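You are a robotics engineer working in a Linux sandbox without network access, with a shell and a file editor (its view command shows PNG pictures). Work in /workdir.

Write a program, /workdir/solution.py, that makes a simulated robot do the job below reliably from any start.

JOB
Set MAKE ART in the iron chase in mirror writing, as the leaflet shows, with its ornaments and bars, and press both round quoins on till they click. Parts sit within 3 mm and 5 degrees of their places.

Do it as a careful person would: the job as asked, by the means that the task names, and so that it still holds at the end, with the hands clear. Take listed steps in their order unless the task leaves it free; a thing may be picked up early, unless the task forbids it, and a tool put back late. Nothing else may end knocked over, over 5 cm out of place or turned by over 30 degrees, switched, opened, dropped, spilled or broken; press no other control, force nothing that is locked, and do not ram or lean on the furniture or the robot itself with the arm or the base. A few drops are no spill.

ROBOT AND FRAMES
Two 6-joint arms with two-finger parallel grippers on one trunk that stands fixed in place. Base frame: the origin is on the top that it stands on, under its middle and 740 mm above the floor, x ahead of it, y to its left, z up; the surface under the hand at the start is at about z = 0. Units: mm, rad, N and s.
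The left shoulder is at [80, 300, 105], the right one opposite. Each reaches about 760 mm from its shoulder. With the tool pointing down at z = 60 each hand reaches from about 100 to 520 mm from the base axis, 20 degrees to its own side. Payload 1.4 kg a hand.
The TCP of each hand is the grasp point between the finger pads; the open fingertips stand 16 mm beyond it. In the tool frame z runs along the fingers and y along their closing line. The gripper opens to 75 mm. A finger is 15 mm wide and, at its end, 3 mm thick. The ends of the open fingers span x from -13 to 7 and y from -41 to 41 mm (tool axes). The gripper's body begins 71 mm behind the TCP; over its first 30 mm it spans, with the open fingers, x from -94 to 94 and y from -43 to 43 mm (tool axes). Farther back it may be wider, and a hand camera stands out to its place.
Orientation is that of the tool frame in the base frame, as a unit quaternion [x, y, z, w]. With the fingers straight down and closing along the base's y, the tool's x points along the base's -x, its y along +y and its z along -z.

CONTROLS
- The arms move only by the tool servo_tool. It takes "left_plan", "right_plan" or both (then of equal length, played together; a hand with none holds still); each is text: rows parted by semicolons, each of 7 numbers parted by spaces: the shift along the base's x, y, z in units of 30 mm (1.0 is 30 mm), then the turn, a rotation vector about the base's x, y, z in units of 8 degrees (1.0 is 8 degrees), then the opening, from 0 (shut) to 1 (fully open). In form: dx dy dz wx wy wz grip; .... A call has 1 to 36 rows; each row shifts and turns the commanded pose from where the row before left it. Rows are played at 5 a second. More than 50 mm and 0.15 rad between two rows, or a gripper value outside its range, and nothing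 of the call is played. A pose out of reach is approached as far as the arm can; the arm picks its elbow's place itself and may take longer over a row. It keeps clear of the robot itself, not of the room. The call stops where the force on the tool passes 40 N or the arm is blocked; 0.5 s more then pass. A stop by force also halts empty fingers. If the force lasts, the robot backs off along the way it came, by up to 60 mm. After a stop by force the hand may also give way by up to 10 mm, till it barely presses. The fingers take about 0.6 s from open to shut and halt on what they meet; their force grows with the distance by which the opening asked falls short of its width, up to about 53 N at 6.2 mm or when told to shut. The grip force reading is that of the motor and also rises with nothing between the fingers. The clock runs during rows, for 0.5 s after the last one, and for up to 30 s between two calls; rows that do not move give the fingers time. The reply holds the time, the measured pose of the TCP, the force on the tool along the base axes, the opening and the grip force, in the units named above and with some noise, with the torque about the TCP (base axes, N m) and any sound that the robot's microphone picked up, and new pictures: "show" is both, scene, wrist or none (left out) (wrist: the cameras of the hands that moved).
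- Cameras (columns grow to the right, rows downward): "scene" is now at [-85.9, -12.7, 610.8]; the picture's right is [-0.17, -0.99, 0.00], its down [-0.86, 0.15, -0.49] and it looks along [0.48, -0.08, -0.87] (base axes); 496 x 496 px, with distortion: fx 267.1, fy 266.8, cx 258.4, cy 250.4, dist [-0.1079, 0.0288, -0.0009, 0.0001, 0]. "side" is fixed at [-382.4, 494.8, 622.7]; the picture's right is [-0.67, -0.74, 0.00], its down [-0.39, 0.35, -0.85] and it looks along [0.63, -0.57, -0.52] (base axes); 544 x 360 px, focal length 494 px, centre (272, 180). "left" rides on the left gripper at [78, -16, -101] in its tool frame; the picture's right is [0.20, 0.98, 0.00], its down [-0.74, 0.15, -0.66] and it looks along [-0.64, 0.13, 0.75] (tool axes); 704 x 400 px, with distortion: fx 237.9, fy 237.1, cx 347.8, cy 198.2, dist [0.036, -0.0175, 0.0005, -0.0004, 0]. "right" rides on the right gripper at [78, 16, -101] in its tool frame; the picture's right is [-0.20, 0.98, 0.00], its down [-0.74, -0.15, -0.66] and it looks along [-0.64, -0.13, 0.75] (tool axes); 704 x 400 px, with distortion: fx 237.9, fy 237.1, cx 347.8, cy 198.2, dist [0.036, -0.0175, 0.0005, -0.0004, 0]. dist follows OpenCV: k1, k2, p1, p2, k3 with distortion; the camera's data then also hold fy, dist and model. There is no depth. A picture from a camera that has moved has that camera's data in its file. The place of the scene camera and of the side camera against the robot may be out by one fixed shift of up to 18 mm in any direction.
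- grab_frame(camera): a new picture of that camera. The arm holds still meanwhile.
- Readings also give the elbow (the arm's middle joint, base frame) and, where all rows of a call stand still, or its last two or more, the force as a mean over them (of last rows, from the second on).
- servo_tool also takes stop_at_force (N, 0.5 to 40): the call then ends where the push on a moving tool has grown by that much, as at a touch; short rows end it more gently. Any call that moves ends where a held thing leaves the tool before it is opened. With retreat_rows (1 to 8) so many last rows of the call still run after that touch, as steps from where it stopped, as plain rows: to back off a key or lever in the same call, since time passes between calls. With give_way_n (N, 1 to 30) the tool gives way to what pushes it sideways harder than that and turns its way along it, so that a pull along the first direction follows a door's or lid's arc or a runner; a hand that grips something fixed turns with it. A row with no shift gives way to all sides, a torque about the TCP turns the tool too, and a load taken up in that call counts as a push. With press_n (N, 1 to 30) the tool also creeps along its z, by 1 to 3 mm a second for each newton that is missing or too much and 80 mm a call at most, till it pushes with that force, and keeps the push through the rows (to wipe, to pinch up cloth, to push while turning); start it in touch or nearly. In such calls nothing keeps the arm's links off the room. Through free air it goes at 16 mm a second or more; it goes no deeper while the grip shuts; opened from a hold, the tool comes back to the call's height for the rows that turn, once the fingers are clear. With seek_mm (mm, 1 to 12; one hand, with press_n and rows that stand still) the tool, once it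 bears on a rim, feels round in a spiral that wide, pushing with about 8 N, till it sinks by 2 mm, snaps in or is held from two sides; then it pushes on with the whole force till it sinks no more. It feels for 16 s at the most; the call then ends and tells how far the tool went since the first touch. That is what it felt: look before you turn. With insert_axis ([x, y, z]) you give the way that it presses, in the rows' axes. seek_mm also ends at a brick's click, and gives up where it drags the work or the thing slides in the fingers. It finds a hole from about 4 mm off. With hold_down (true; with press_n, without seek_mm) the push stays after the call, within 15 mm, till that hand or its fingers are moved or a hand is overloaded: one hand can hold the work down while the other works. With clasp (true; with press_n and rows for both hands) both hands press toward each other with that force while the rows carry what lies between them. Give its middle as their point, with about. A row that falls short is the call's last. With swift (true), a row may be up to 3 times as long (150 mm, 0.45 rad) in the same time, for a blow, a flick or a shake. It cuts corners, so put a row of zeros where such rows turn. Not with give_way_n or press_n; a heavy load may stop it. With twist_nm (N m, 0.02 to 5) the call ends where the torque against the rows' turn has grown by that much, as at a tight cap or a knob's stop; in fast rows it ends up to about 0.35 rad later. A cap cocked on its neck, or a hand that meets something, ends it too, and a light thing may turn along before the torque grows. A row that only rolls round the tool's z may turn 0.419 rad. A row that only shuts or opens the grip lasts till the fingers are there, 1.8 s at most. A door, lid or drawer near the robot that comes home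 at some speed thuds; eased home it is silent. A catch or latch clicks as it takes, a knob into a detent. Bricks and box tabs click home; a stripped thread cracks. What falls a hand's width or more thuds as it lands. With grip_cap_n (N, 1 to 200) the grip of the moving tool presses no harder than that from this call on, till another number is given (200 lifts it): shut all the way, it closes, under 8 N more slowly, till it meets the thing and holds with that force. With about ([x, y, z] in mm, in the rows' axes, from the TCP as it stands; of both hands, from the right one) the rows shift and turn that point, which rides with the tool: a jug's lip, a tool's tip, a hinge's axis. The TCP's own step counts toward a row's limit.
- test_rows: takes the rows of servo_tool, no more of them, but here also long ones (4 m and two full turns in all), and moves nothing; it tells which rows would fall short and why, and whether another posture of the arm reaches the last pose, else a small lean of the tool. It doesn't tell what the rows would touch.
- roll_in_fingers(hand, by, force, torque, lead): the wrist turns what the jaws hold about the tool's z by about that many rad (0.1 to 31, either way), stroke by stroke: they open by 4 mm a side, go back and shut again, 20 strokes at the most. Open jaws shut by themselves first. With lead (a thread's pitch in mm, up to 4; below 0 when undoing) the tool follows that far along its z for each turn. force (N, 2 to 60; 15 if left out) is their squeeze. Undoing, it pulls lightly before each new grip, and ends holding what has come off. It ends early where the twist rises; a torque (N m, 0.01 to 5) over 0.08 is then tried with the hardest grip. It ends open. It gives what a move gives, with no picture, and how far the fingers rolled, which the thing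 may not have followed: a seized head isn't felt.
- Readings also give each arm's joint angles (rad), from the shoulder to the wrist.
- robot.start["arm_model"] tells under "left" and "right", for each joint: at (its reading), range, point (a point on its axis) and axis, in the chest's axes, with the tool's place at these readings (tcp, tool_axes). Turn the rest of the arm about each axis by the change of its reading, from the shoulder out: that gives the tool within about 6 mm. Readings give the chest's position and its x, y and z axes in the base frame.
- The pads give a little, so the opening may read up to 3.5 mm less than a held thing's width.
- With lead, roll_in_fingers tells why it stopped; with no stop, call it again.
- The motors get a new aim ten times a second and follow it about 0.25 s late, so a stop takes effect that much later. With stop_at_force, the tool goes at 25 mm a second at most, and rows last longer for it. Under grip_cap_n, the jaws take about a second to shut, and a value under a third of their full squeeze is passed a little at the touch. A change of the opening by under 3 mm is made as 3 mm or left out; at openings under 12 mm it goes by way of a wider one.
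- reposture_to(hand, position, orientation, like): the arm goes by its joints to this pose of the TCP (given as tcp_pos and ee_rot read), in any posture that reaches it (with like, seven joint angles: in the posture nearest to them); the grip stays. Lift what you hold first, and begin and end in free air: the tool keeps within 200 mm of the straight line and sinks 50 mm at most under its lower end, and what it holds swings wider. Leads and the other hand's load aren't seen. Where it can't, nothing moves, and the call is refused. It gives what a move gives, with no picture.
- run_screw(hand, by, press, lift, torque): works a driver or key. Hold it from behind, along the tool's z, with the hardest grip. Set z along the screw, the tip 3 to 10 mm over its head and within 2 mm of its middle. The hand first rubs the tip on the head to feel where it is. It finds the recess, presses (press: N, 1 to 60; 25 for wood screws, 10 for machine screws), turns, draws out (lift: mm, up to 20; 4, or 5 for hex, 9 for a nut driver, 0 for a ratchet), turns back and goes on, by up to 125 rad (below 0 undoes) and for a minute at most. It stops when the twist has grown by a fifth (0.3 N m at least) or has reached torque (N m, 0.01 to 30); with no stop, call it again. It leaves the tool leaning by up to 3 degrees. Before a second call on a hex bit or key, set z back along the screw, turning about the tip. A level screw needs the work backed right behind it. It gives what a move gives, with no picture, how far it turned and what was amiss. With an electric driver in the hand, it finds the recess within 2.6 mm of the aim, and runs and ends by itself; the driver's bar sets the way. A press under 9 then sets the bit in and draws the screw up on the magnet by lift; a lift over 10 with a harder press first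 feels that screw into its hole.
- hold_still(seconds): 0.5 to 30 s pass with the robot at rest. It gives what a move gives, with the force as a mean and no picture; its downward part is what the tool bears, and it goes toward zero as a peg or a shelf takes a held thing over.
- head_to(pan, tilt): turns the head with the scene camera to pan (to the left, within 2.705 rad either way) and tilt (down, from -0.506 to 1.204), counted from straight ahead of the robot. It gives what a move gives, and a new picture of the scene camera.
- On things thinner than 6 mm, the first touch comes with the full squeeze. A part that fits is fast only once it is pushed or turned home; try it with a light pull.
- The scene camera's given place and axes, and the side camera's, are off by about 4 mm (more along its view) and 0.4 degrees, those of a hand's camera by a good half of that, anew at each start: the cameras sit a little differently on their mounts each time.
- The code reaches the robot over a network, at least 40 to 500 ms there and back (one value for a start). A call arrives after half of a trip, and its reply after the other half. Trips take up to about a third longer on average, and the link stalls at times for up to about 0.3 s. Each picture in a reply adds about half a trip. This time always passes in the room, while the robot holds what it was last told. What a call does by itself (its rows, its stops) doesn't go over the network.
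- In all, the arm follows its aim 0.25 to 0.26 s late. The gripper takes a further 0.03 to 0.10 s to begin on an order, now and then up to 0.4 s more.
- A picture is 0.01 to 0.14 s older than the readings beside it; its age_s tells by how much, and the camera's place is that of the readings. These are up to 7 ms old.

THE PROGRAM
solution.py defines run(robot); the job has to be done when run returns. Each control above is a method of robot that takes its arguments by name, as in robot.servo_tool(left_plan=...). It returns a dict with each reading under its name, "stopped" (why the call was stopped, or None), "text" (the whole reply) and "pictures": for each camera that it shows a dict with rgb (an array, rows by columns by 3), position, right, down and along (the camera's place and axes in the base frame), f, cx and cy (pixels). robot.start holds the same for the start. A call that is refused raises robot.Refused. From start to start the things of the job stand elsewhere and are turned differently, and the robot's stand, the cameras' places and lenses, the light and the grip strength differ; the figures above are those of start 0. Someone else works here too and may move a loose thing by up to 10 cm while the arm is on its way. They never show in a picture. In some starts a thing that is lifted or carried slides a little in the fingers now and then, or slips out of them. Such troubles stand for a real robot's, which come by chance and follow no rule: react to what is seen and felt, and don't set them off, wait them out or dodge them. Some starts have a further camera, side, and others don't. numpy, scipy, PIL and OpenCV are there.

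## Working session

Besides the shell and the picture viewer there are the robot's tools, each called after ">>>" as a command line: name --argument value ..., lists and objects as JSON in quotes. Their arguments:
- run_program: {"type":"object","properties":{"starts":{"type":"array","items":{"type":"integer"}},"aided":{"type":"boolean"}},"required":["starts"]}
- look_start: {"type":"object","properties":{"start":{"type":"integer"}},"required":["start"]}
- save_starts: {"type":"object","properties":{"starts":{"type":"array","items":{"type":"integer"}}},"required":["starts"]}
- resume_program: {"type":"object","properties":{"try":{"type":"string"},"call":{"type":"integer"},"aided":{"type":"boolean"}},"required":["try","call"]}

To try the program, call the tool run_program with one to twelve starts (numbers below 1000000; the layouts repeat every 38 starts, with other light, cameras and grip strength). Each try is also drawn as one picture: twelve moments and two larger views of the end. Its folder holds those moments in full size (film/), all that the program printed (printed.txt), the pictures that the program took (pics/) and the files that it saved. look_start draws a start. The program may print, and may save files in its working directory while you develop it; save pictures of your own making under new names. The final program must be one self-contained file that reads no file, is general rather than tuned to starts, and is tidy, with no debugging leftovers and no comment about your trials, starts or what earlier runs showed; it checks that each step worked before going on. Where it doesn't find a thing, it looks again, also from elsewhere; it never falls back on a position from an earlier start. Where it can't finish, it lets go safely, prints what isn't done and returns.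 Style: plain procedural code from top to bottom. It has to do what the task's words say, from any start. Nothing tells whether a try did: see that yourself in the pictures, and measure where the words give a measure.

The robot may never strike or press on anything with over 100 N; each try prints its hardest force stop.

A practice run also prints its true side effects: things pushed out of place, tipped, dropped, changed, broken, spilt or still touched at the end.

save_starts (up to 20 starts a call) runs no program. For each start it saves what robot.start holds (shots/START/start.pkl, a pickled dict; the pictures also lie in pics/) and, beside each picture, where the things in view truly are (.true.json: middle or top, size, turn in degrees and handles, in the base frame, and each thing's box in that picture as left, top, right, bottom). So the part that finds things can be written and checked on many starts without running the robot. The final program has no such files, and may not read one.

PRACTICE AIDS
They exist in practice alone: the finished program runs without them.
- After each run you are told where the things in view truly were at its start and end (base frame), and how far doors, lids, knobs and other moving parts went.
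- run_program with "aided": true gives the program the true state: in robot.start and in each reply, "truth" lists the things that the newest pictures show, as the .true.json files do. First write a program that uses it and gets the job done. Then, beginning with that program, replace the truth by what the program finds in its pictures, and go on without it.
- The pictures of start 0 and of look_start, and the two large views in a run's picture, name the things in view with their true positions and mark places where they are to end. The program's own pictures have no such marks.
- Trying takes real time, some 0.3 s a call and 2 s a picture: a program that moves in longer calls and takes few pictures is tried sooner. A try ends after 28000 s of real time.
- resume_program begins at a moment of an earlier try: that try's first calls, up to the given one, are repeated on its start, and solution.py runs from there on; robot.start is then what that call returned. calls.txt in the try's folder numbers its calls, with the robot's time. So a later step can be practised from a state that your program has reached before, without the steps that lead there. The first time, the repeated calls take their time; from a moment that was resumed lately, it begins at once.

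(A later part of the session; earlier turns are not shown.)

```bash
cd /workdir && cat src/80_plan.py src/85_work.py
```

```text
# ---------------------------------------------------------------- choosing grips

HOVER = 34.   # how far over a grip or a place the hand stops to look
TIP_HEIGHT = {'long bar': 3.5, 'side bar': 3.5, 'quoin': 8.}   # of the fingertips over a part's underside; blocks: 7
SHUT = finger_points(0)


def grips_for(kind):
    """Ways to hold a part. pose is the tool's pose in the part's frame."""
    grips, count = [], 16 if kind == 'quoin' else 4 if kind in GLYPHS else 2
    for yaw in np.arange(count) * 2 * np.pi / count:
        length, width = SIZE[kind][:2] if abs(np.cos(yaw)) > .5 else SIZE[kind][1::-1]
        for lean in np.radians((0, 8, 16, 24, 32, 40, -10, -20, -30, -38)):
            places = (0, -22, 22, -34, 34, -46, 46) if length > 50 else (0,)
            if kind in GLYPHS and abs(lean) > .5:
                places = (0, np.sign(lean) * (8 - length / 2))
            for along in places:
                pose = flat(0, 0, yaw) @ tool((along, 0, 0), 0, lean) @ shift(1.5, 0, -8)
                pose = raised(pose, TIP_HEIGHT.get(kind, 7.) - apply(pose, SHUT)[:, 2].min())
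                cost = (lean / .3) ** 2 * (1 if lean > 0 else 2) + (3.5 * along / length) ** 2
                grips.append(Record(pose=pose, width=width, cost=cost))
    return grips


def turns_of(kind):
    """The turns about the upright that leave a part as it was."""
    count = 16 if kind == 'quoin' else 2 if kind in HALF_TURN_ALIKE else 1
    return [flat(0, 0, 2 * np.pi * k / count) for k in range(count)]


def strain(job, arm, poses):
    """A cost for working at each pose: nothing with room in all joints and far from earlier trouble, and
    infinite out of reach."""
    poses, offsets = np.array(poses), job.belief[arm.slots]
    joints, hovering = ik(arm.hand, poses), raised(poses, HOVER)
    room = np.minimum(joint_room(joints - offsets), joint_room(ik(arm.hand, hovering) - offsets))
    hovering[:, :2, 3] += 16 * np.c_[np.cos(joints[:, 0]), np.sin(joints[:, 0])]
    leeway, foot = np.minimum(room, joint_room(ik(arm.hand, hovering) - offsets)), foot_room(arm.hand, poses)
    cost = 3 * np.maximum(0, 1 - leeway / .3) ** 2 + 10 * np.maximum(0, 1 - foot / 18) ** 2
    for q in arm.troubles:
        cost += 6 * np.exp(-((joints - q) ** 2).sum(1) / .06)
    return np.where((room > .05) & (foot > -20), cost, np.inf)


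def can_work_at(job, arm, goal, force=3.):
    """Whether the hand has a route to a pose, and the robot lets it stir there and bear down with a force."""
    q = ik(arm.hand, goal)
    around = [ik(arm.hand, shift(x, y, -5) @ goal) for x, y in ((6, 0), (0, 6), (-6, 0), (0, -6))]
    pressing = q + lead_for(arm.hand, q, (0, 0, 0), (0, 0, -force))
    if find_route(job, arm, raised(goal, HOVER), [q, *around, pressing]) is None:
        trace('say', job, 'CANNOT work at', arm.hand, goal[:3, 3], q)  #D
        arm.troubles.append(q)
        return False
    return True


def room_on_way_down(pose, balls, boxes):
    return clearance([raised(pose, up) for up in (0, 6, 14, HOVER)], balls, boxes)


def opening_for(job, arm, part, grip, pose):
    """The widest useful opening with which the hand gets down to a part at that pose, or None."""
    goal = pose @ grip.pose
    boxes = obstacles(job, arm, goal[:3, 3], part)
    for extra, need in ((20, 6), (14, 4), (9, 2), (6, 1)):
        balls = hand_balls(arm.hand, grip.width + extra)
        if lowest(goal, balls[balls[:, 3] > 0]) > 6 and room_on_way_down(goal, balls, boxes) > need:
            return grip.width + extra
    return None


def drop_for(job, arm, part, in_hand, width, seat):
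    """Where to set a part down, short of its seat, so that it and the fingers have room. Gives seat and room."""
    goal = job.chase @ seat @ inv(in_hand)
    boxes, hand = obstacles(job, arm, goal[:3, 3], part), hand_balls(arm.hand, width + 3)
    if part.kind == 'quoin':
        return seat, room_on_way_down(goal, hand, boxes)
    balls = np.vstack([hand, part_balls(part.kind, in_hand)])
    boxes = [b for b in boxes if clearance([goal], balls, [b]) < 25]
    gaps = [(9.5, 11, 12.5) if axis == LENGTHWISE.get(part.kind) else (4, 5.5, 7, 8.5, 10, 12, 15) for axis in (0, 1)]
    offsets = np.array([(-x, -y, 0) for x in gaps[0] for y in gaps[1]])
    points = apply(goal, balls[:, :3]) + (offsets @ job.chase[:3, :3].T)[:, None]
    rooms = np.minimum(*[(distances(points + (0, 0, up), boxes) - balls[:, 3]).min(1) for up in (0, 9)])
    best = np.argmax(np.minimum(rooms, 4.5) + offsets.sum(1) / 10)
    return shift(*offsets[best]) @ seat, rooms[best]


def ways_to_pick(job, part):
    """The grips with which the arms can take a part from where it lies, cheapest first."""
    ways, grips, pose = [], grips_for(part.kind), pose_of(job, part)
    for arm in job.arms.values():
        for number, cost in enumerate(strain(job, arm, [pose @ grip.pose for grip in grips])):
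            grip = grips[number]
            opening = opening_for(job, arm, part, grip, pose) if cost < np.inf else None
            if opening:
                ways.append(Record(arm=arm, grip=grip, number=number, opening=opening, seat=None, spot=None,
                                   cost=cost + grip.cost + (20 - opening + grip.width) ** 2 / 60
                                   + .3 * (arm.hand != job.hand)))
    return sorted(ways, key=lambda way: way.cost)


def ways_to_set(job, part, seat):
    """The grips with which the arms can set a part in its seat, cheapest first."""
    ways, grips, rooms = [], grips_for(part.kind), {}
    for arm in job.arms.values():
        for turn in turns_of(part.kind):
            for number, cost in enumerate(strain(job, arm, [job.chase @ seat @ turn @ grip.pose for grip in grips])):
                grip = grips[number]
                key = arm.hand, np.rint(100 * turn @ grip.pose).astype(int).tobytes()
                if cost < np.inf and key not in rooms:
                    rooms[key] = drop_for(job, arm, part, inv(grip.pose), grip.width, seat @ turn)[1]
                if cost < np.inf and rooms[key] > 1:
                    ways.append(Record(arm=arm, grip=grip, number=number, seat=seat @ turn,
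                                       cost=cost + max(0, 3 - rooms[key])))
    return sorted(ways, key=lambda way: way.cost + way.grip.cost)


def free_spots(job, part):
    """Poses on the table with room round them for a part."""
    clear = cv2.erode(table_top(job).astype(np.uint8), np.ones((15, 15), np.uint8)) > 0
    points = GROUND[::3, ::3][(clear & job.bare)[::3, ::3]]
    points = points[(points[:, 0] > 100) & (points[:, 0] < 500) & (np.abs(points[:, 1]) < 480)]
    spots = np.array([flat(x, y, yaw) for x, y, _ in points for yaw in np.arange(12) * np.pi / 6]).reshape(-1, 4, 4)
    along = np.array([(k * (SIZE[part.kind][0] - 14) / 4, 0, 5, 1) for k in range(-2, 3)])
    points = np.einsum('pij,nj->pni', spots, along)[..., :3]
    return spots[distances(points, obstacles(job, without=part) + job.tins).min(1) > 48]


def plan_relay(job, part, picks, sets):
    """The cheapest way to lay a part on the table so that a second grip takes it to its seat, or None."""
    spots = free_spots(job, part)
    if not (len(spots) and picks and sets):
        return None
    picks, sets = picks[:16], sets[:16 * len(turns_of(part.kind)):len(turns_of(part.kind))]
    first = np.array([way.cost + strain(job, way.arm, spots @ way.grip.pose) for way in picks])
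    second = np.array([way.cost + way.grip.cost + strain(job, way.arm, spots @ way.grip.pose) for way in sets])
    carried = sum(np.linalg.norm(spots[:, :2, 3] - T[:2, 3], axis=1) for T in (pose_of(job, part), job.chase))
    costs = first.min(0) + second.min(0) + carried / 500
    for k in np.argsort(costs)[:min(200, np.isfinite(costs).sum())]:
        ways = picks[first[:, k].argmin()], sets[second[:, k].argmin()]
        if all(opening_for(job, way.arm, part, way.grip, spots[k]) == way.grip.width + 20 for way in ways):
            return Record(**dict(vars(ways[0]), spot=spots[k], cost=costs[k] + 2.5))
    return None


def plan_for(job, part, seat):
    """The cheapest way to get a part to its seat, with one grip or by way of the table, or None."""
    picks, sets = ways_to_pick(job, part), ways_to_set(job, part, seat)
    taking = {(way.arm.hand, way.number): way for way in picks}
    plans = [Record(**dict(vars(pick), seat=way.seat, cost=pick.cost + way.cost))
             for way in sets for pick in [taking.get((way.arm.hand, way.number))] if pick]
    if not plans or min(plan.cost for plan in plans) > 3.5 and not part.relayed:
        plans.append(plan_relay(job, part, picks, sets))
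    return min(filter(None, plans), key=lambda plan: plan.cost, default=None)


def pushing_poses(part, axis):
    """Costs and poses of the shut fingers against a part, for a push along the chase's x (0) or y (1)."""
    way, size = np.eye(3)[axis], np.array(SIZE[part.kind], float)
    own = int(abs(part.seat[axis, 1]) > .7)
    inward = np.sign(part.seat[axis, own]) * np.eye(3)[own]
    top, broad, options = FLOOR + size[2], size[1 - own], []
    for yaw, cost in ((90, 0), (-90, 0), (180, .5), (120, 1), (-120, 1), (150, 1.5), (-150, 1.5), (65, 2), (-65, 2)):
        for lean in (0, .15, .3, .45, -.2):
            for side in (0, .15, -.15, .3, -.3):
                pose = tool((0, 0, 0), axis * np.pi / 2 + np.radians(yaw), lean, side)
                pose = raised(pose, top - 11 - apply(pose, SHUT)[:, 2].min())
                points = apply(pose, SHUT)
                front = (points @ way)[points[:, 2] < top + .5].max()
                tip = points[points[:, 2] < top - 8]
                if front - (tip @ way).max() > 3.5:
                    continue
                touch = tip.mean(0) * (1 - way) * (1, 1, 0) + front * way
                for along in (0, 17, -17, 27, -27) if broad > 50 else (0, 3, -3, 6, -6):
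                    face = apply(part.seat, np.eye(3)[1 - own] * along - inward * size[own] / 2) * (1, 1, 0)
                    options.append((cost + (lean / .25) ** 2 + (side / .15) ** 2 + 5 * abs(along) / broad,
                                    shift(*(face - touch)) @ pose))
    return options


def plan_push(job, part, axis, gap):
    """An arm, a pose of its fingers against a part, and how far behind that they can come down; or None."""
    way, options, ranked = np.eye(3)[axis], pushing_poses(part, axis), []
    for arm in job.arms.values():
        costs = sum(strain(job, arm, [job.chase @ shift(*(way * by)) @ pose for _, pose in options])
                    for by in (-5, gap + 6))
        around = hand_balls(arm.hand, 0), obstacles(job, arm, pose_of(job, part)[:3, 3], part)
        ranked += [(cost + more / 2 + 1.5 * (arm.hand != job.hand), arm, pose, around)
                   for (cost, pose), more in zip(options, costs) if more < np.inf]
    for back, need in ((5, 2.5), (3.5, 1.2), (2.5, .3)):
        for _, arm, pose, around in sorted(ranked, key=lambda option: option[0]):
            if clearance([job.chase @ shift(*(way * gap)) @ pose], *around) > .4 * need and \
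                    room_on_way_down(job.chase @ shift(*(way * -back)) @ pose, *around) > need:
                return arm, pose, back
    return None


# ---------------------------------------------------------------- picking, placing and pushing

def seat_of(number):
    return flat(*PLACES[number][1:], FLOOR)


def go_over(job, arm, goal, height=HOVER):
    rise(job, arm)
    if not travel(job, arm, raised(goal, height)):
        arm.troubles.append(ik(arm.hand, goal))
        raise Setback('the %s hand did not get through' % arm.hand)


def let_go(job, arm, opening):
    """Opens the fingers, which also ends a push, and lifts the hand off."""
    part, arm.load = arm.load, None
    part.held = False
    set_opening(job, arm, opening)
    rise(job, arm, 38)


def pick(job, part, plan):
    """Grips a part, lifts it and measures how it sits between the fingers."""
    arm, grip = use(job, plan.arm.hand), plan.grip
    arm.troubles.append(ik(arm.hand, part.pose @ grip.pose))
    rise(job, arm)
    set_opening(job, arm, plan.opening)
    go_over(job, arm, part.pose @ grip.pose)
    for within in (4., 2., 2.):
        before = part.pose
        view = look(job, arm)
        if not see_loose(job, view, part, within):
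            lose(job, part, before)
        if part.kind == 'quoin':
            part.pose = part.pose @ flat(0, 0, yaw_of(inv(part.pose) @ before))
        goal = part.pose @ grip.pose
        if miss(job, arm, goal)[0] < 8:
            break
        settle(job, arm, raised(goal, HOVER), 3., 5.)
    note_parts(job, view, part)
    if room_on_way_down(goal, balls_of(arm), obstacles(job, arm, goal[:3, 3], part)) < -1:
        raise Setback('something lies beside the %s' % part.kind)
    if not (settle(job, arm, above(arm, goal, 20), 1.5, 4.) and settle(job, arm, goal, 1.5)):
        job.lost_at = part.pose[:3, 3]
        raise Setback('the fingers met something beside the %s' % part.kind)
    off = twist_between(goal, tool_pose(job, arm)) * (1, 0, 1, 0, 1, 0)
    part.in_hand, part.width = inv(nudged(grip.pose, off)), grip.width
    set_opening(job, arm, 0)
    if abs(arm.opening + 1.5 - grip.width) > 3.5:
        set_opening(job, arm, plan.opening)
        lose(job, part, part.pose)
    arm.load, part.held, arm.troubles = part, True, arm.troubles[:-1]
    rise(job, arm)
    see_held(job, look(job, arm), part)


def lay_down(job, arm, spot):
    """Lays what the hand holds on the table."""
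    part = arm.load
    go_over(job, arm, spot @ inv(part.in_hand))
    view = look(job, arm)
    see_held(job, view, part)
    note_parts(job, view)
    goal = spot @ inv(part.in_hand)
    if clearance([goal], balls_of(arm), obstacles(job, arm)) < 1:
        raise Setback('something lies where the %s was to go' % part.kind)
    settle(job, arm, above(arm, goal, 12), 3., 4.)
    creep(job, arm, raised(goal, -5))
    part.pose, part.relayed = levelled(tool_pose(job, arm) @ part.in_hand), True
    let_go(job, arm, part.width + 16)


def put_aside(job, arm):
    """Lays what the hand holds on the nearest free spot of the table."""
    part, spots = arm.load, free_spots(job, arm.load)
    if len(spots):
        goals = spots @ inv(part.in_hand)
        costs = strain(job, arm, goals) + np.linalg.norm(goals[:, :3, 3] - tool_pose(job, arm)[:3, 3], axis=1) / 200
        for k in np.argsort(costs)[:min(200, np.isfinite(costs).sum())]:
            if room_on_way_down(goals[k], hand_balls(arm.hand, part.width + 16), obstacles(job, arm)) > 6:
                return lay_down(job, arm, spots[k])
    raise GiveUp('there is no room to lay the %s down' % part.kind)


def aim_at(job, arm, seat):
    """Looks at the chase and at what the hand holds. Gives the tool's pose with the part at that seat."""
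    view = look(job, arm)
    keep_chase(job, view)
    see_held(job, view, arm.load)
    return job.chase @ seat @ inv(arm.load.in_hand)


def set_in(job, arm, seat):
    """Lowers a block or bar into the chase short of its seat, and slides it there as far as the fingers allow.
    A bar is not slid lengthwise, as its far end may be high enough to ride onto the wall."""
    part = arm.load
    drop, _ = drop_for(job, arm, part, part.in_hand, part.width, seat)
    go_over(job, arm, job.chase @ drop @ inv(part.in_hand))
    for _ in range(3):
        settle(job, arm, above(arm, aim_at(job, arm, drop), 25), 3., 4.)
        goal = aim_at(job, arm, drop)
        if settle(job, arm, above(arm, goal, 25), 1., 5.) and settle(job, arm, above(arm, goal, 1), 2., 2.):
            break
        rise(job, arm)
    else:
        arm.troubles.append(ik(arm.hand, goal))
        raise Setback('the %s does not go down into the chase' % part.kind)
    short = (seat - drop)[:3, 3] * (np.arange(3) != LENGTHWISE.get(part.kind))
    balls, boxes = hand_balls(arm.hand, part.width + 3), obstacles(job, arm, goal[:3, 3])
    for way in np.array([(1, 1, 0), (1, 0, 0), (0, 1, 0), (0, 0, 0)]) * (short > 0):
        end = job.chase @ shift(*(way * (short + 2))) @ drop @ inv(part.in_hand)
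        if clearance([end], balls, boxes) > .8:
            break
    for over, height in ((4, 1), (2, -3)) if way.any() else ((0, -3),):
        glide(job, arm, job.chase @ shift(*(way * (short + over) + (0, 0, height))) @ drop @ inv(part.in_hand), 4)
    trace('say', job, 'released', way, (inv(job.chase) @ tool_pose(job, arm) @ part.in_hand)[2] - (0, 0, 0, FLOOR))  #D
    part.seat = shift(*(way * short)) @ drop
    let_go(job, arm, part.width + 4)


def measure(job, part):
    """Measures a part in the chase. One that doesn't lie flat there is looked for anew."""
    arm, good_views = job.arms[job.hand], 0
    set_opening(job, arm, 75)
    for attempt, within in enumerate((2.5, 4., 6., 6.)):
        point = pose_of(job, part)[:3, 3]
        view = look_at(job, arm, point, height=70, turn=attempt - 2) if attempt or arm.parked else look(job, arm)
        if view is not None and see_chase(job, view):
            good_views += 1
            if see_seated(job, view, part, within):
                return
        chase_may_have_moved(job, 3.)
    if good_views:
        lose(job, part, pose_of(job, part))
    job.chase_lost = True
    raise Setback('lost sight of the chase')


def unseat(job, part):
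    """Counts a part in the chase as loose again, so that it is picked up anew."""
    part.pose, part.seat, part.place, part.pushes = pose_of(job, part), None, None, []
    raise Setback('the %s is not in its place' % part.kind)


def push(job, part, axis, gap):
    """Pushes a part with the shut fingers along the chase's x (0) or y (1) till it bears.
    Tells whether there was room to try."""
    plan, way = plan_push(job, part, axis, gap), np.eye(3)[axis]
    if plan is None:
        return False
    arm, pose, back = plan
    behind = shift(*(way * -back)) @ pose
    rise(job, use(job, arm.hand))
    arm.asked = 0.
    arm.troubles.append(ik(arm.hand, job.chase @ behind))
    go_over(job, arm, job.chase @ behind, 26)
    keep_chase(job, look(job, arm))
    if settle(job, arm, above(arm, job.chase @ behind, 17), 1.2, 4.) and settle(job, arm, job.chase @ behind, 2.):
        glide(job, arm, job.chase @ shift(*(way * (gap + 2))) @ pose, 4)
        bear(job, arm, TIP, 2.5 * job.chase[:3, axis])
        glide(job, arm, job.chase @ shift(*(way * (gap - 1 - back))) @ pose)
        part.seat, part.pushes = shift(*(way * gap)) @ part.seat, part.pushes + [axis]
        arm.troubles.pop()
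    rise(job, arm, 38)
    chase_may_have_moved(job, 1.)
    return True


def offset_of(part):
    """How far a part is short of its place along the chase's x and y, and how far it is turned."""
    seat = seat_of(part.place)
    skew = wrap(yaw_of(inv(seat) @ part.seat), 2 * np.pi / len(turns_of(part.kind)))
    return seat[:2, 3] - part.seat[:2, 3], 0. if part.kind == 'quoin' else skew


def tighten(job, part):
    """Pushes a part till it lies against its neighbours. A bar is pushed at least once each way, first lengthwise.
    What little play can't be pushed out is left to the pushes on the parts that follow."""
    for attempt in range(8):
        measure(job, part)
        gaps, skew = offset_of(part)
        trace('say', job, 'gaps', part.kind, gaps, np.degrees(skew))  #D
        play = gaps + abs(skew) * np.abs(part.seat[1::-1, :2]) @ SIZE[part.kind][:2] / 4
        urge = play + 3 * (abs(skew) > .06)
        if part.kind in LENGTHWISE:
            urge += [(axis not in part.pushes) * (30 if axis == LENGTHWISE[part.kind] else 3) for axis in (0, 1)]
        axes = [axis for axis in np.argsort(-urge) if urge[axis] > min(1.1 + .3 * attempt, 2.2) and attempt < 7]
        if not any(push(job, part, axis, max(0., gaps[axis])) for axis in axes):
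            break
    if play.max() > 6 or gaps.min() < -3 or abs(skew) > .15:
        unseat(job, part)
    part.seat, part.done = seat_of(part.place) if play.max() < 2.2 else part.seat, True
```

```bash
cd /workdir && cat src/87_quoin.py src/90_run.py
```

```text
# ---------------------------------------------------------------- locking the form

# Where a quoin is aimed, try by try: toward its bar and along it.
AIMS = ((-.5, 0), (-.5, 0), (-1.3, 0), (-.5, 0), (-.5, 1.3), (-.5, -1.3), (.5, 0), (-.5, 0), (-2, 1.5), (-2, -1.5),
        (-.5, 0), (-.5, 0))
ENTRY = PIN_TOP - FLOOR - 2   # how high over its seat a quoin begins to take the pin


def line_up(job, arm, over):
    """Holds a quoin so that a turn of the shoulder alone takes it to a pose in the chase."""
    settle(job, arm, above(arm, aim_at(job, arm, over), 11), 3., 3.)
    for _ in range(4):
        slacken(job, arm)
        goal = aim_at(job, arm, over)
        for turns in range(4):
            here = true_joints(job, arm)
            if turns == 3 or np.abs(fine_joints(arm.hand, here, goal) - here)[WRIST[:2]].max() < .003:
                break
            creep(job, arm, goal, WRIST, ease_off=False)
        if turns == 0:
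            break
    return goal


def press_held(job, arm, seat):
    """Presses the held quoin down harder and harder while it is seen to be on its pin.
    Tells whether it is, and where it lies from its seat along the chase's axes."""
    for force, height in ((8, ENTRY), (26, ENTRY - 2.5), (33, ENTRY - 2.5)):
        aim_at(job, arm, seat)
        off = (inv(job.chase) @ tool_pose(job, arm) @ arm.load.in_hand - seat)[:3, 3]
        trace('say', job, 'quoin', force, off)  #D
        if not job.clicked and (off[2] > height or np.linalg.norm(off[:2]) > 4):
            return False, off
        if not job.clicked:
            bear(job, arm, arm.load.in_hand[:3, 3], (0, 0, -force))
        if job.clicked:
            break
    return True, off


def set_quoin(job, arm, seat):
    """Lowers a quoin, now here and now there, till it goes onto its pin, and presses it on."""
    part, job.clicked, drift = arm.load, False, np.zeros(2)
    bar, to_bar = ('side bar', np.eye(2)) if seat[0, 3] < -50 else ('long bar', np.eye(2)[::-1])
    go_over(job, arm, job.chase @ seat @ inv(part.in_hand))
    for aim in AIMS @ to_bar:
        trace('say', job, 'peck', aim, drift)  #D
        goal = line_up(job, arm, shift(*(aim - drift), ENTRY) @ seat)
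        creep(job, arm, raised(goal, -ENTRY - 3), SHOULDER)
        on_pin, off = press_held(job, arm, seat)
        if on_pin:
            let_go(job, arm, part.width + 10)
            part.seat, part.done = seat, job.clicked
            return
        drift = np.clip(drift + .5 * np.clip(off[:2] - aim, -3, 3), -3, 3)
        creep(job, arm, raised(goal, 11), SHOULDER)
    beside = max((other for other in job.parts if other.kind == bar and other.done), key=lambda other: other.place)
    beside.done, beside.pushes = False, [LENGTHWISE[bar]]
    arm.troubles.append(ik(arm.hand, goal))
    raise Setback('the quoin does not go onto its pin')


def press_quoin(job, part):
    """Presses with the shut fingers on top of a quoin that hasn't clicked yet."""
    measure(job, part)
    if np.linalg.norm(offset_of(part)[0]) > 4:
        unseat(job, part)
    job.clicked, part.seat = False, seat_of(part.place)
    top = apply(job.chase @ part.seat, (0, 0, SIZE['quoin'][2]))
    ways = [(3 * lean ** 2 + .1 * (arm.hand != job.hand) + strain(job, arm, [pose])[0], arm, pose)
            for arm in job.arms.values() for lean in (0, .2, .4, -.2) for yaw in np.arange(12) * np.pi / 6
            for pose in [tool(top, yaw, lean) @ shift(-2, 0, -16)]]
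    for _, arm, pose in sorted(ways, key=lambda way: way[0])[:20]:
        rise(job, use(job, arm.hand))
        arm.asked = 0.
        if can_work_at(job, arm, pose, 45):
            break
    over = inv(job.chase) @ pose
    arm.troubles.append(ik(arm.hand, pose))
    go_over(job, arm, pose, 20)
    keep_chase(job, look(job, arm))
    settle(job, arm, above(arm, job.chase @ over, 12), 1.5)
    creep(job, arm, job.chase @ raised(over, -4))
    for force in (33, 45):
        if not job.clicked:
            bear(job, arm, (2, 0, 16), (0, 0, -force))
    rise(job, arm)
    part.done = job.clicked
    if not part.done:
        raise Setback('the quoin does not click')


# ---------------------------------------------------------------- the job

def get_bearings(job):
    """Folds the arms in, finds the leaflet and the chase, and learns the arms' errors."""
    if job.furniture: return  #D
    if not find_leaflet(job, [scene_view(job, job.robot.start)]):
        for arm in job.arms.values():
            glide(job, arm, folded(arm, arm.q[0]), 20)
        survey(job, find_leaflet)
    for arm in job.arms.values():
        park(job, arm)
        find_mount(job, arm)
    views = survey(job, lambda job, views: find_chase(job, views) and find_leaflet(job, views))
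    sights = [(view, job.chase) for view in views]
    for hand in sorted(HANDS, key=lambda hand: -np.linalg.norm(BASE[hand] - job.chase[:3, 3])):
        sights += calibrate(job, hand)
    signs = [pin_signs(view, chase) for view, chase in sights]
    trace('say', job, 'pins', np.array(signs), 'belief', job.belief[:12] * 1e3, job.belief[12:])  #D
    if sum(signs) < 0:
        job.belief[CHASE] += (0, 0, np.pi)
        job.chase = job.chase @ flat(0, 0, np.pi)
    for view in views:
        view.pose = camera_pose(view, job.belief)
    find_leaflet(job, views)


def choose(job, number):
    """The part for a place, with the cheapest plan for it that the robot allows."""
    kind = PLACES[number][0]
    for _ in range(20):
        plans = [(part, plan_for(job, part, seat_of(number))) for part in loose_parts(job, kind)]
        if not any(plan for _, plan in plans):
            break
        part, plan = min(((part, plan) for part, plan in plans if plan), key=lambda pair: pair[1].cost)
        arm, end = use(job, plan.arm.hand), job.chase @ plan.seat if plan.spot is None else plan.spot
        rise(job, arm)
        if can_work_at(job, arm, part.pose @ plan.grip.pose) and \
                can_work_at(job, arm, end @ plan.grip.pose, 33 if kind == 'quoin' and plan.spot is None else 3):
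            return part, plan
    raise GiveUp('no %s is within reach' % kind)


def fetch(job, number):
    """Takes a part to the place with that number, or on the table to where a second grip can."""
    kind = PLACES[number][0]
    if not loose_parts(job, kind):
        search_table(job)
    part, plan = choose(job, number)
    trace('say', job, 'PLAN', kind, plan.arm.hand, plan.grip.cost, plan.grip.width, plan.opening, plan.cost, None if plan.spot is None else plan.spot[:2, 3])  #D
    pick(job, part, plan)
    if plan.spot is not None:
        lay_down(job, plan.arm, plan.spot)
    else:
        (set_quoin if kind == 'quoin' else set_in)(job, plan.arm, plan.seat)
        part.place = number


def recover(job):
    """Frees the hand and looks where the trouble was."""
    arm = job.arms[job.hand]
    rise(job, arm)
    if job.chase_lost:
        find_chase_again(job)
    if arm.load is not None:
        put_aside(job, arm)
    set_opening(job, arm, 75)
    if job.lost_at is not None:
        view, job.lost_at = look_at(job, arm, job.lost_at), None
        if view is not None:
            note_parts(job, view)


def check_form(job):
    """Looks at the locked form from several sides. A part that is off its place counts as not done."""
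    arm, seated = job.arms[job.hand], [part for part in job.parts if part.done and part.kind != 'quoin']
    offsets = {part.place: [] for part in seated}
    set_opening(job, arm, 75)
    for x, y, turn in ((-20, 20, -.8), (20, 20, .8), (-40, 0, .8), (40, 0, -.8)):
        view = look_at(job, arm, apply(job.chase, (x, y, 0)), height=95, turn=turn, ahead=.5)
        chase_may_have_moved(job, 3.)
        if view is not None and see_chase(job, view):
            for part in seated:
                there = see_seated(job, view, part, 1.5)
                if there is not None:
                    offsets[part.place].append(np.hstack(offset_of(part)) if there else np.full(3, np.inf))
                part.seat = seat_of(part.place)
    for part in seated:
        if len(offsets[part.place]) > 1:
            x, y, skew = np.percentile(np.abs(offsets[part.place]), 50, axis=0, method='lower')
            trace('say', job, 'check', part.kind, len(offsets[part.place]), np.array([x, y, np.degrees(skew)]))  #D
            part.done = np.hypot(x, y) < 2.7 and skew < .08


def open_places(job):
    filled = [part.place for part in job.parts if part.done]
    return [number for number in range(len(PLACES)) if number not in filled]


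def next_step(job):
    """Works on the first open place in the leaflet's order."""
    number = open_places(job)[0]
    trace('state', job, number, PLACES[number][0])  #D
    part = next((part for part in job.parts if part.place == number), None)
    if part is None:
        fetch(job, number)
    elif part.kind == 'quoin':
        press_quoin(job, part)
    else:
        tighten(job, part)


def set_form(job):
    """Fills the places and checks the form; after a setback it looks anew and goes on."""
    setbacks, shaken = 0, False
    while open_places(job):
        try:
            (recover if shaken else next_step)(job)
            shaken = False
            if not open_places(job):
                check_form(job)
                setbacks += 8
        except (Setback, job.robot.Refused) as trouble:
            print('Trying again:', trouble)
            trace('say', job, 'SETBACK', trouble)  #D
            setbacks, shaken = setbacks + 1, True
        if setbacks > 24 and open_places(job):
            raise GiveUp('too many setbacks')


def stand_back(job):
    """Lays down what is still held, and takes the hands away."""
    for arm in sorted(job.arms.values(), key=lambda arm: arm.hand != job.hand):
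        for step in (put_aside, park) if arm.load is not None else (park,):
            try:
                step(job, arm)
            except (Setback, GiveUp, job.robot.Refused) as trouble:
                print('While clearing the hands:', trouble)
                if arm.load is not None:
                    glide(job, arm, raised(tool_pose(job, arm), -lowest(tool_pose(job, arm), balls_of(arm))))
                    let_go(job, arm, arm.load.width + 10)


def new_job(robot):
    return Record(robot=robot, arms={hand: new_arm(hand, robot.start) for hand in HANDS}, hand='left',
                  belief=np.zeros(21), doubt=np.diag(FIRST_DOUBT ** 2), chase=np.eye(4), parts=[], furniture=[],
                  tins=[], bare=np.zeros(GROUND.shape[:2], bool), lost_at=None, chase_lost=False, clicked=False)


def run(robot):
    robot = Spy(robot)  #D
    job = new_job(robot)
    job = resumed(job)  #D
    try:
        get_bearings(job)
        set_form(job)
    except (GiveUp, robot.Refused) as trouble:
        print('Stopped:', trouble)
    trace('state', job, 'end')  #D
    stand_back(job)
    for number in open_places(job):
        print('Not done: the %s of place %d' % (PLACES[number][0], number + 1))
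    if not open_places(job):
        print('The form is set and both quoins have clicked.')
    trace('end', job)  #D
```

```bash
cd /workdir && cat src/40_room.py src/50_move.py
```

```text
# ---------------------------------------------------------------- room for the hand

def finger_points(opening):
    """Points all over both fingers, in the tool's frame."""
    points = []
    for height in (0, 2, 4, 7, 10, 13, 16, 19, 23, 28, 36, 46, 58, 70):
        thick = np.interp(height, (0, 28.5, 62, 70), (3, 7.5, 21.4, 26))
        back = np.interp(height, (0, 8, 49, 75), (-2, -11, -47, -70))
        for x in np.linspace(back, 6.5, int(min((6.5 - back) / 4, 6)) + 2):
            points += [(x, side * (opening / 2 + depth), 16 - height) for side in (-1, 1) for depth in (0, thick)]
    return np.array(points)


def hand_balls(hand, opening):
    """The hand and wrist as rows of centre and radius, in the tool's frame."""
    fingers = finger_points(opening)
    body = [(x, y, -87, 20) for x in (-74, -52, -30, -8) for y in (-44, -22, 0, 22, 44)]
    body += [(-44, 0, z, 42) for z in (-130, -165, -200, -240)]
    body += [(*MOUNT[hand][1], 18), (50, MOUNT[hand][1][1], -110, 14), (20, MOUNT[hand][1][1], -115, 14)]
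    return np.vstack([np.c_[fingers, np.zeros(len(fingers))], body])


def part_balls(kind, pose):
    """Points on a part's lower and upper rim, as balls without radius."""
    x, y, z = np.array(SIZE[kind]) * (.5, .5, 1)
    rims = [circle(0, 0, h, x, 16) if kind == 'quoin' else outline(corners(x, y, h), 4) for h in (0, z)]
    points = np.vstack([rim[:, :3] for rim in rims] + ([] if kind == 'quoin' else [corners(x, y, 0)]))
    return np.c_[apply(pose, points), np.zeros(len(points))]


def distances(points, boxes):
    """How far each point is from the nearest box; inside one it is below zero."""
    least = np.full(points.shape[:-1], np.inf)
    for into, low, high in boxes:
        local = apply(into, points)
        beyond = np.maximum(low - local, local - high)
        least = np.minimum(least, np.linalg.norm(np.maximum(beyond, 0), axis=-1) + np.minimum(beyond.max(-1), 0))
    return least


def clearance(poses, balls, boxes):
    """The least distance between the boxes and the balls, carried to each of the poses."""
    return (distances(np.array([apply(T, balls[:, :3]) for T in poses]), boxes) - balls[:, 3]).min()


def lowest(pose, balls):
    return (apply(pose, balls[:, :3])[:, 2] - balls[:, 3]).min()


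def robot_boxes():
    """The mast of the head and the feet of the arms."""
    boxes = [box(flat(0, 0, yaw), (-52, -52, 0), (52, 22, 60)) for yaw in np.arange(8) * np.pi / 4]
    boxes.append(box(frame(rot([0, -.28, 0]), (0, 0, 40)), (-32, -32, 0), (32, 32, 600)))
    for hand in HANDS:
        foot = shift(*BASE[hand][:2], 0)
        boxes += [box(foot, (-52, -52, 0), (52, 52, 150)), box(foot, (-42, -105, 0), (42, 105, 22))]
    return boxes


def pose_of(job, part):
    return part.pose if part.seat is None else job.chase @ part.seat


def obstacles(job, arm=None, near=None, without=None):
    """Boxes for all that the arm's hand must not meet; with near, parts far from that point are left out."""
    boxes = job.furniture + robot_boxes() + chase_boxes(job.chase)[:4]
    boxes += [box(flat(*BASE[other.hand][:2], other.rest), (-170, -65, 125), (265, 65, 480))
              for other in job.arms.values() if arm is not None and other is not arm]
    boxes += [box(job.chase, (x - 3, y - 3, 0), (x + 3, y + 3, PIN_TOP)) for x, y in PINS]
    for part in job.parts:
        if part is without or part.held:
            continue
        pose = pose_of(job, part)
        if near is None or np.linalg.norm(pose[:2, 3] - near[:2]) < 220:
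            into, low, high = part_box(part.kind, pose)
            boxes.append((into, low, high + (0, 0, 1.5 if part.kind in GLYPHS else 0)))
    return boxes


def foot_room(hand, poses):
    """About how much nearer to the foot of an arm the robot would let this hand come, at each of the poses."""
    balls = np.array([(-20, 22, -54, 108), (-20, -22, -54, 108), (*MOUNT[hand][1], 76), (-2, 0, 6, 75)])
    points = np.einsum('pij,nj->pni', poses[:, :3, :3], balls[:, :3]) + poses[:, None, :3, 3]
    points -= np.where(points[..., 1:2] > 0, BASE['left'], BASE['right'])
    points[..., 2] = np.maximum(points[..., 2] - 19, 0)
    return (np.linalg.norm(points, axis=2) - balls[:, 3]).min(1)


def reachable(job, arm, poses, margin=.04):
    poses = np.array(poses)
    return (joint_room(ik(arm.hand, poses) - job.belief[arm.slots]) > margin) & (foot_room(arm.hand, poses) > -20)


def raised(pose, by):
    return shift(0, 0, by) @ pose


# ---------------------------------------------------------------- moving an arm

def read_joints(hand, reply):
    return ik(hand, frame(Rotation.from_quat(reply[hand + '_ee_rot']).as_matrix(), reply[hand + '_tcp_pos']))


def new_arm(hand, reply):
    """q is the joints' reading, aim their command, and play what the links lag behind the reading."""
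    q, first = read_joints(hand, reply), 6 * HANDS.index(hand)
    return Record(hand=hand, slots=slice(first, first + 6), q=q, aim=q.copy(), play=np.zeros(6),
                  mount=frame(rot(MOUNT[hand][0]), MOUNT[hand][1]), opening=reply[hand + '_opening'],
                  asked=75., load=None, troubles=[], parked=False, rest=.6 * np.sign(BASE[hand][1]))


def true_joints(job, arm):
    return arm.q + job.belief[arm.slots] + arm.play


def tool_pose(job, arm):
    return fk(arm.hand, true_joints(job, arm))


def lose(job, part, pose):
    """Forgets a part that isn't where it was thought to be, and notes where to look for it."""
    job.parts = [other for other in job.parts if other is not part]
    job.lost_at = pose[:3, 3] * (1, 1, 0)
    for arm in job.arms.values():
        if arm.load is part:
            arm.load = None
    raise Setback('lost sight of the %s' % part.kind)


def rows_for(hand, a, b):
    step = twist_between(fk(hand, a), fk(hand, b))
    return int(max(np.linalg.norm(step[:3]) / 38, np.linalg.norm(step[3:]) / .125)) + 1


def rows_through(arm, commands):
    """The plan that takes the arm's command through these joint angles, one row for each."""
    poses = [fk(arm.hand, q) for q in [arm.aim, *commands]]
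    rows = [np.r_[(b[:3, 3] - a[:3, 3]) / 30, np.degrees(turn_of(b[:3, :3] @ a[:3, :3].T)) / 8, arm.asked / 75]
            for a, b in zip(poses, poses[1:])]
    return {arm.hand + '_plan': '; '.join(' '.join('%.5f' % value for value in row) for row in rows)}


def playable(job, arm, commands):
    """How many of these joint commands the robot would play before the arm came too near to its own body."""
    places = np.array([fk(arm.hand, q)[:3, 3] for q in commands])
    if np.abs(np.subtract(commands, arm.aim)).max() == 0 or distances(places, robot_boxes()).min() > 170:
        return len(commands)
    short = re.search(r'fall short: row (\d+)', job.robot.test_rows(**rows_through(arm, commands))['text'])
    return int(short[1]) - 1 if short else len(commands)


def send(job, arm, commands, still=2, **options):
    """Plays one row for each of the joint commands, then rows that stand still, and takes the readings."""
    stops = [arm.aim] + [np.clip(q, JOINT_LOW, JOINT_HIGH) for q in commands]
    commands = [q for a, b in zip(stops, stops[1:]) for q in np.linspace(a, b, rows_for(arm.hand, a, b) + 1)[1:]]
    commands += [stops[-1]] * still
    while commands:
        batch, commands = commands[:36], commands[36:]
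        count = playable(job, arm, batch)
        barred, batch = count < len(batch), batch[:count] or [arm.aim]
        reply = job.robot.servo_tool(**rows_through(arm, batch), **options)
        q = read_joints(arm.hand, reply)
        arm.play = np.clip(arm.play - q + arm.q, -BACKLASH, BACKLASH)
        arm.q, arm.opening, arm.parked = q, reply[arm.hand + '_opening'], False
        arm.aim = q if reply['stopped'] else batch[-1]
        trace('send', job, arm, reply)  #D
        if barred: trace('say', job, 'BARRED', count)  #D
        job.clicked |= re.search('heard:.*(snap|click)', reply['text']) is not None
        reply['stopped'] = reply['stopped'] or barred or 'out of reach' in reply['text']
        if reply['stopped']:
            break
    if arm.load is not None and arm.asked == 0:
        if reply['stopped'] and still > 1:
            send(job, arm, [], still=1)
        if arm.opening < arm.load.width - 7:
            lose(job, arm.load, tool_pose(job, arm))
    return reply


def friction(arm, q):
    return FRICTION + PER_REACH * np.linalg.norm(fk(arm.hand, q)[:2, 3] - BASE[arm.hand][:2])


def follow(job, arm, path, ease_off=True):
    """Takes the arm through true joint angles, with commands that make up for friction and backlash.
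    ease_off first takes back what the command lies beyond something that the hand has met."""
    here, play, lead, commands = true_joints(job, arm), arm.play, arm.aim - arm.q, []
    if ease_off:
        lead = np.clip(lead, *1.5 * friction(arm, here))
    for q in path:
        step, (back, forth) = q - here, friction(arm, q)
        moving = np.abs(step) > (.0008, .001, .0015, .0015, .002, .003)
        needed = np.where(step > 0, np.maximum(forth, lead - step / 2), np.minimum(back, lead - step / 2))
        lead, play = np.where(moving, needed, lead), np.where(moving, -np.sign(step) * BACKLASH, play)
        if not commands:
            commands.append(here - job.belief[arm.slots] - play + lead)
        here = np.where(moving, q, here)
        commands.append(here - job.belief[arm.slots] - play + lead)
    return send(job, arm, commands)


def runs_free(arm):
    """Notes that the hand touches nothing, so that the command can't lie much beyond the friction."""
    lead, band = arm.aim - arm.q, friction(arm, arm.q)
    arm.aim = arm.q + np.clip(.8 * lead + .2 * np.clip(lead, *band), *2.5 * band)


def slacken(job, arm):
    """Puts the command of each joint in the middle of its friction, where the joint holds best."""
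    send(job, arm, [arm.q + friction(arm, arm.q).mean(0)])


def straight(hand, start, goal, step):
    """Joint angles along the straight line between two poses of the tool, so many mm apart."""
    way, turn = goal[:3, 3] - start[:3, 3], turn_of(goal[:3, :3] @ start[:3, :3].T)
    count = int(max(np.linalg.norm(way) / step, np.linalg.norm(turn) / .06)) + 1
    return list(ik(hand, np.array([frame(rot(turn * share) @ start[:3, :3], start[:3, 3] + way * share)
                                   for share in np.linspace(0, 1, count + 1)[1:]])))


def glide(job, arm, goal, step=8., ease_off=True):
    return follow(job, arm, straight(arm.hand, tool_pose(job, arm), goal, step), ease_off)


def fine_joints(hand, q, goal, slack=0.):
    """Joint angles that give the fingertips their place and turn in goal while base and elbow stay as in q, and
    the shoulder too if that leaves the height within slack. The hand tilts a little, but as friction holds those
    joints fast, the move ends more exactly than one of all joints."""
    for which in (WRIST, WRIST + SHOULDER):
        found = q.copy()
        for _ in range(4):
            pose, origins, axes = chain(hand, found)
            tip = apply(pose, TIP)
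            off = np.r_[turn_of(goal[:3, :3] @ pose[:3, :3].T)[2], apply(goal, TIP) - tip]
            slopes = np.c_[axes[:, 2], np.cross(axes, tip - origins)][which, :len(which)]
            found[which] += np.clip(np.linalg.solve(slopes.T, off[:len(which)]), -.2, .2)
        if abs(off[3]) < slack:
            break
    return found


def above(arm, goal, up):
    """The pose so far over the goal from which a fine move gets there without a tilt."""
    return fk(arm.hand, fine_joints(arm.hand, ik(arm.hand, goal), raised(goal, up)))


def creep(job, arm, goal, which=SHOULDER + WRIST, slack=0., ease_off=True):
    """Makes a fine move, or only the share that some joints have in it."""
    here = true_joints(job, arm)
    there = np.where(np.isin(range(6), which), fine_joints(arm.hand, here, goal, slack), here)
    rows = int(np.linalg.norm((fk(arm.hand, there) - fk(arm.hand, here))[:3, 3]) / 4) + 1
    return follow(job, arm, np.linspace(here, there, rows + 1)[1:], ease_off)


def miss(job, arm, goal):
    """How far the fingertips are from a pose, sideways and upward. A turn counts as it shows 50 mm away."""
    pose = tool_pose(job, arm)
    off, turn = apply(pose, TIP) - apply(goal, TIP), turn_of(pose[:3, :3] @ goal[:3, :3].T)
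    return max(np.linalg.norm(off[:2]), 50 * abs(turn[2])), off[2]


def settle(job, arm, goal, within, slack=2.5):
    """Moves the tool to a pose and corrects it by the readings. Tells whether it got there or met something."""
    for attempt in range(6):
        aside, over = miss(job, arm, goal)
        fine = fine_joints(arm.hand, true_joints(job, arm), goal, slack)
        near = np.linalg.norm(twist_between(goal, fk(arm.hand, fine))[3:]) < .03 + .008 * attempt
        trace('settle', job, arm, attempt, aside, over, near)  #D
        if near and aside < within + .3 * attempt and abs(over) < slack + .2 * attempt:
            return True
        if attempt == 5 or attempt > 0 and over > slack + (6.5 if attempt == 1 else 2.5):
            trace('say', job, 'BLOCKED' if attempt < 5 else 'UNSETTLED', aside, over)  #D
            return aside < within + 3 and abs(over) < slack + 2.5
        if near:
            reply = creep(job, arm, goal, slack=slack, ease_off=attempt == 0)
        else:
            reply = glide(job, arm, goal, ease_off=attempt == 0)
        if reply['stopped']:
            return False


def lead_for(hand, q, point, force):
    """How far the commands must lie beyond the joints for a point of the tool to push with a force."""
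    pose, origins, axes = chain(hand, q)
    return np.cross(axes, apply(pose, point) - origins) @ force / STIFFNESS


def bear(job, arm, point, force):
    """Pushes with a point of the tool with a force, given along the base's axes, and eases off again."""
    lead = lead_for(arm.hand, true_joints(job, arm), point, force)
    ramp = list(np.linspace(0, 1, int(np.linalg.norm(force) / 3) + 4)[1:])
    rest = arm.q + np.clip(arm.aim - arm.q, *friction(arm, arm.q))
    if send(job, arm, [rest + share * lead for share in ramp + [1] * 4 + ramp[::-2]] + [arm.q])['stopped']:
        send(job, arm, np.linspace(arm.aim, arm.q, 5)[1:])


def set_opening(job, arm, opening):
    arm.asked = float(np.clip(opening, 0, 75))
    return send(job, arm, [], still=4)


def balls_of(arm):
    balls = hand_balls(arm.hand, max(arm.opening, arm.asked))
    return balls if arm.load is None else np.vstack([balls, part_balls(arm.load.kind, arm.load.in_hand)])


def swing(hand, start, goal, balls):
    """Poses from start to goal, even in the joints and in the height of the hand's lowest point."""
    q0, q1 = ik(hand, start), ik(hand, goal)
    coarse = [fk(hand, q) for q in np.linspace(q0, q1, 7)]
    need = max(max(np.linalg.norm(d[:3]) / 30, np.linalg.norm(d[3:]) / .115)
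               for d in map(twist_between, coarse, coarse[1:]))
    count = int(6 * need) + 1
    heights = np.linspace(lowest(start, balls), lowest(goal, balls), count + 1)
    poses = [fk(hand, q) for q in np.linspace(q0, q1, count + 1)]
    return [raised(T, height - lowest(T, balls)) for T, height in zip(poses, heights)][1:]


def drawn_in(hand, pose, balls, radius, height):
    """The pose pulled toward the arm's foot, with the hand's lowest point at a height."""
    wrist = apply(pose, (-44, 0, -166.3)) - BASE[hand]
    inward = wrist[:2] * min(0, radius / np.linalg.norm(wrist[:2]) - 1)
    return shift(*inward, height - lowest(pose, balls)) @ pose


def folded(arm, yaw, height=35., lean=.2):
    return tool(BASE[arm.hand] + rot([0, 0, yaw]) @ (185, 0, height), yaw, lean)


def find_route(job, arm, goal, beyond=()):
    """Joint angles that take the hand over the things on the table and round the tall ones, or None.
    The robot must allow them, and the joint angles beyond as well."""
    start, balls = tool_pose(job, arm), balls_of(arm)
    berths = [(boxes, min(wanted, clearance([start, goal], balls, boxes) - 1))
              for boxes, wanted in [(obstacles(job, arm), 8), (job.tins, 8)] + [([b], 28) for b in job.furniture]]
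    routes = [[]] + [[drawn_in(arm.hand, T, balls, radius, height) for T in ends]
                     for height in (45, 80, 130) for radius in (600, 380, 320, 260, 200)
                     for ends in ([start], [goal], [start, goal])]
    routes += [[folded(arm, ik(arm.hand, T)[0], *high) for T in (start, goal)] for high in ((120, .5), (260, 1.1))]
    best, found = -.7, None
    for route in routes:
        stops = [start] + route + [goal]
        poses = [T for a, b in zip(stops, stops[1:]) for T in swing(arm.hand, a, b, balls)]
        if not reachable(job, arm, poses, .01).all():
            continue
        spare = min((clearance(poses, balls, boxes) - berth) / max(berth, 8) for boxes, berth in berths)
        if spare > best:
            joints = list(ik(arm.hand, np.array(poses)))
            some = joints[::-1 - len(joints) // 28][::-1]
            count = playable(job, arm, np.array(some + list(beyond)) - job.belief[arm.slots])
            if count == len(some) + len(beyond):
                best, found = spare, joints
            if best >= 0 or len(some) - 1 <= count < len(some) + len(beyond):
                break
    trace('travel', job, arm, best, [round(berth) for _, berth in berths], route)  #D
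    return found


def travel(job, arm, goal):
    """Takes the hand to a pose by a clear route. Tells whether it got there."""
    joints = find_route(job, arm, goal)
    if joints is None:
        return False
    joints = [true_joints(job, arm)] + joints
    eased = [np.mean(joints[:2], 0)] + joints[1:-1] + [np.mean(joints[-2:], 0), joints[-1]]
    arrived = not follow(job, arm, eased)['stopped'] and np.abs(miss(job, arm, goal)).max() < 15
    if arrived:
        runs_free(arm)
    return arrived


def rise(job, arm, height=40.):
    """Lifts the hand straight up till its lowest point is at that height, at first by a fine move."""
    for short in (2, 6):
        here, pose = true_joints(job, arm), tool_pose(job, arm)
        lift = height - lowest(pose, balls_of(arm))
        if lift > short:
            far = lift > 18 and reachable(job, arm, [raised(pose, lift)], .01)[0]
            first = fine_joints(arm.hand, here, raised(pose, 15 if far else lift))
            rest = straight(arm.hand, fk(arm.hand, first), raised(pose, lift), 10) if far else []
            if follow(job, arm, list(np.linspace(here, first, 4)[1:]) + rest)['stopped']:
                outward = rot([0, 0, here[0]]) @ (4 * short, 0, 0)
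                glide(job, arm, shift(*outward) @ raised(pose, lift))


def park(job, arm):
    """Folds an arm away to its own side."""
    if arm.parked:
        return
    rise(job, arm)
    side, balls = np.sign(BASE[arm.hand][1]), balls_of(arm)
    for need in (45, 20):
        for yaw in side * np.array([.6, .9, .3, 1.2, 1.5, 0]):
            goal = folded(arm, yaw)
            if clearance([goal], balls, obstacles(job)) > need and travel(job, arm, goal):
                arm.parked, arm.rest = True, yaw
                return
    raise GiveUp('the %s arm finds no way to its resting place' % arm.hand)


def use(job, hand):
    """The arm to work with, once the other one is out of the way."""
    park(job, job.arms[HANDS[1 - HANDS.index(hand)]])
    job.hand = hand
    return job.arms[hand]
```

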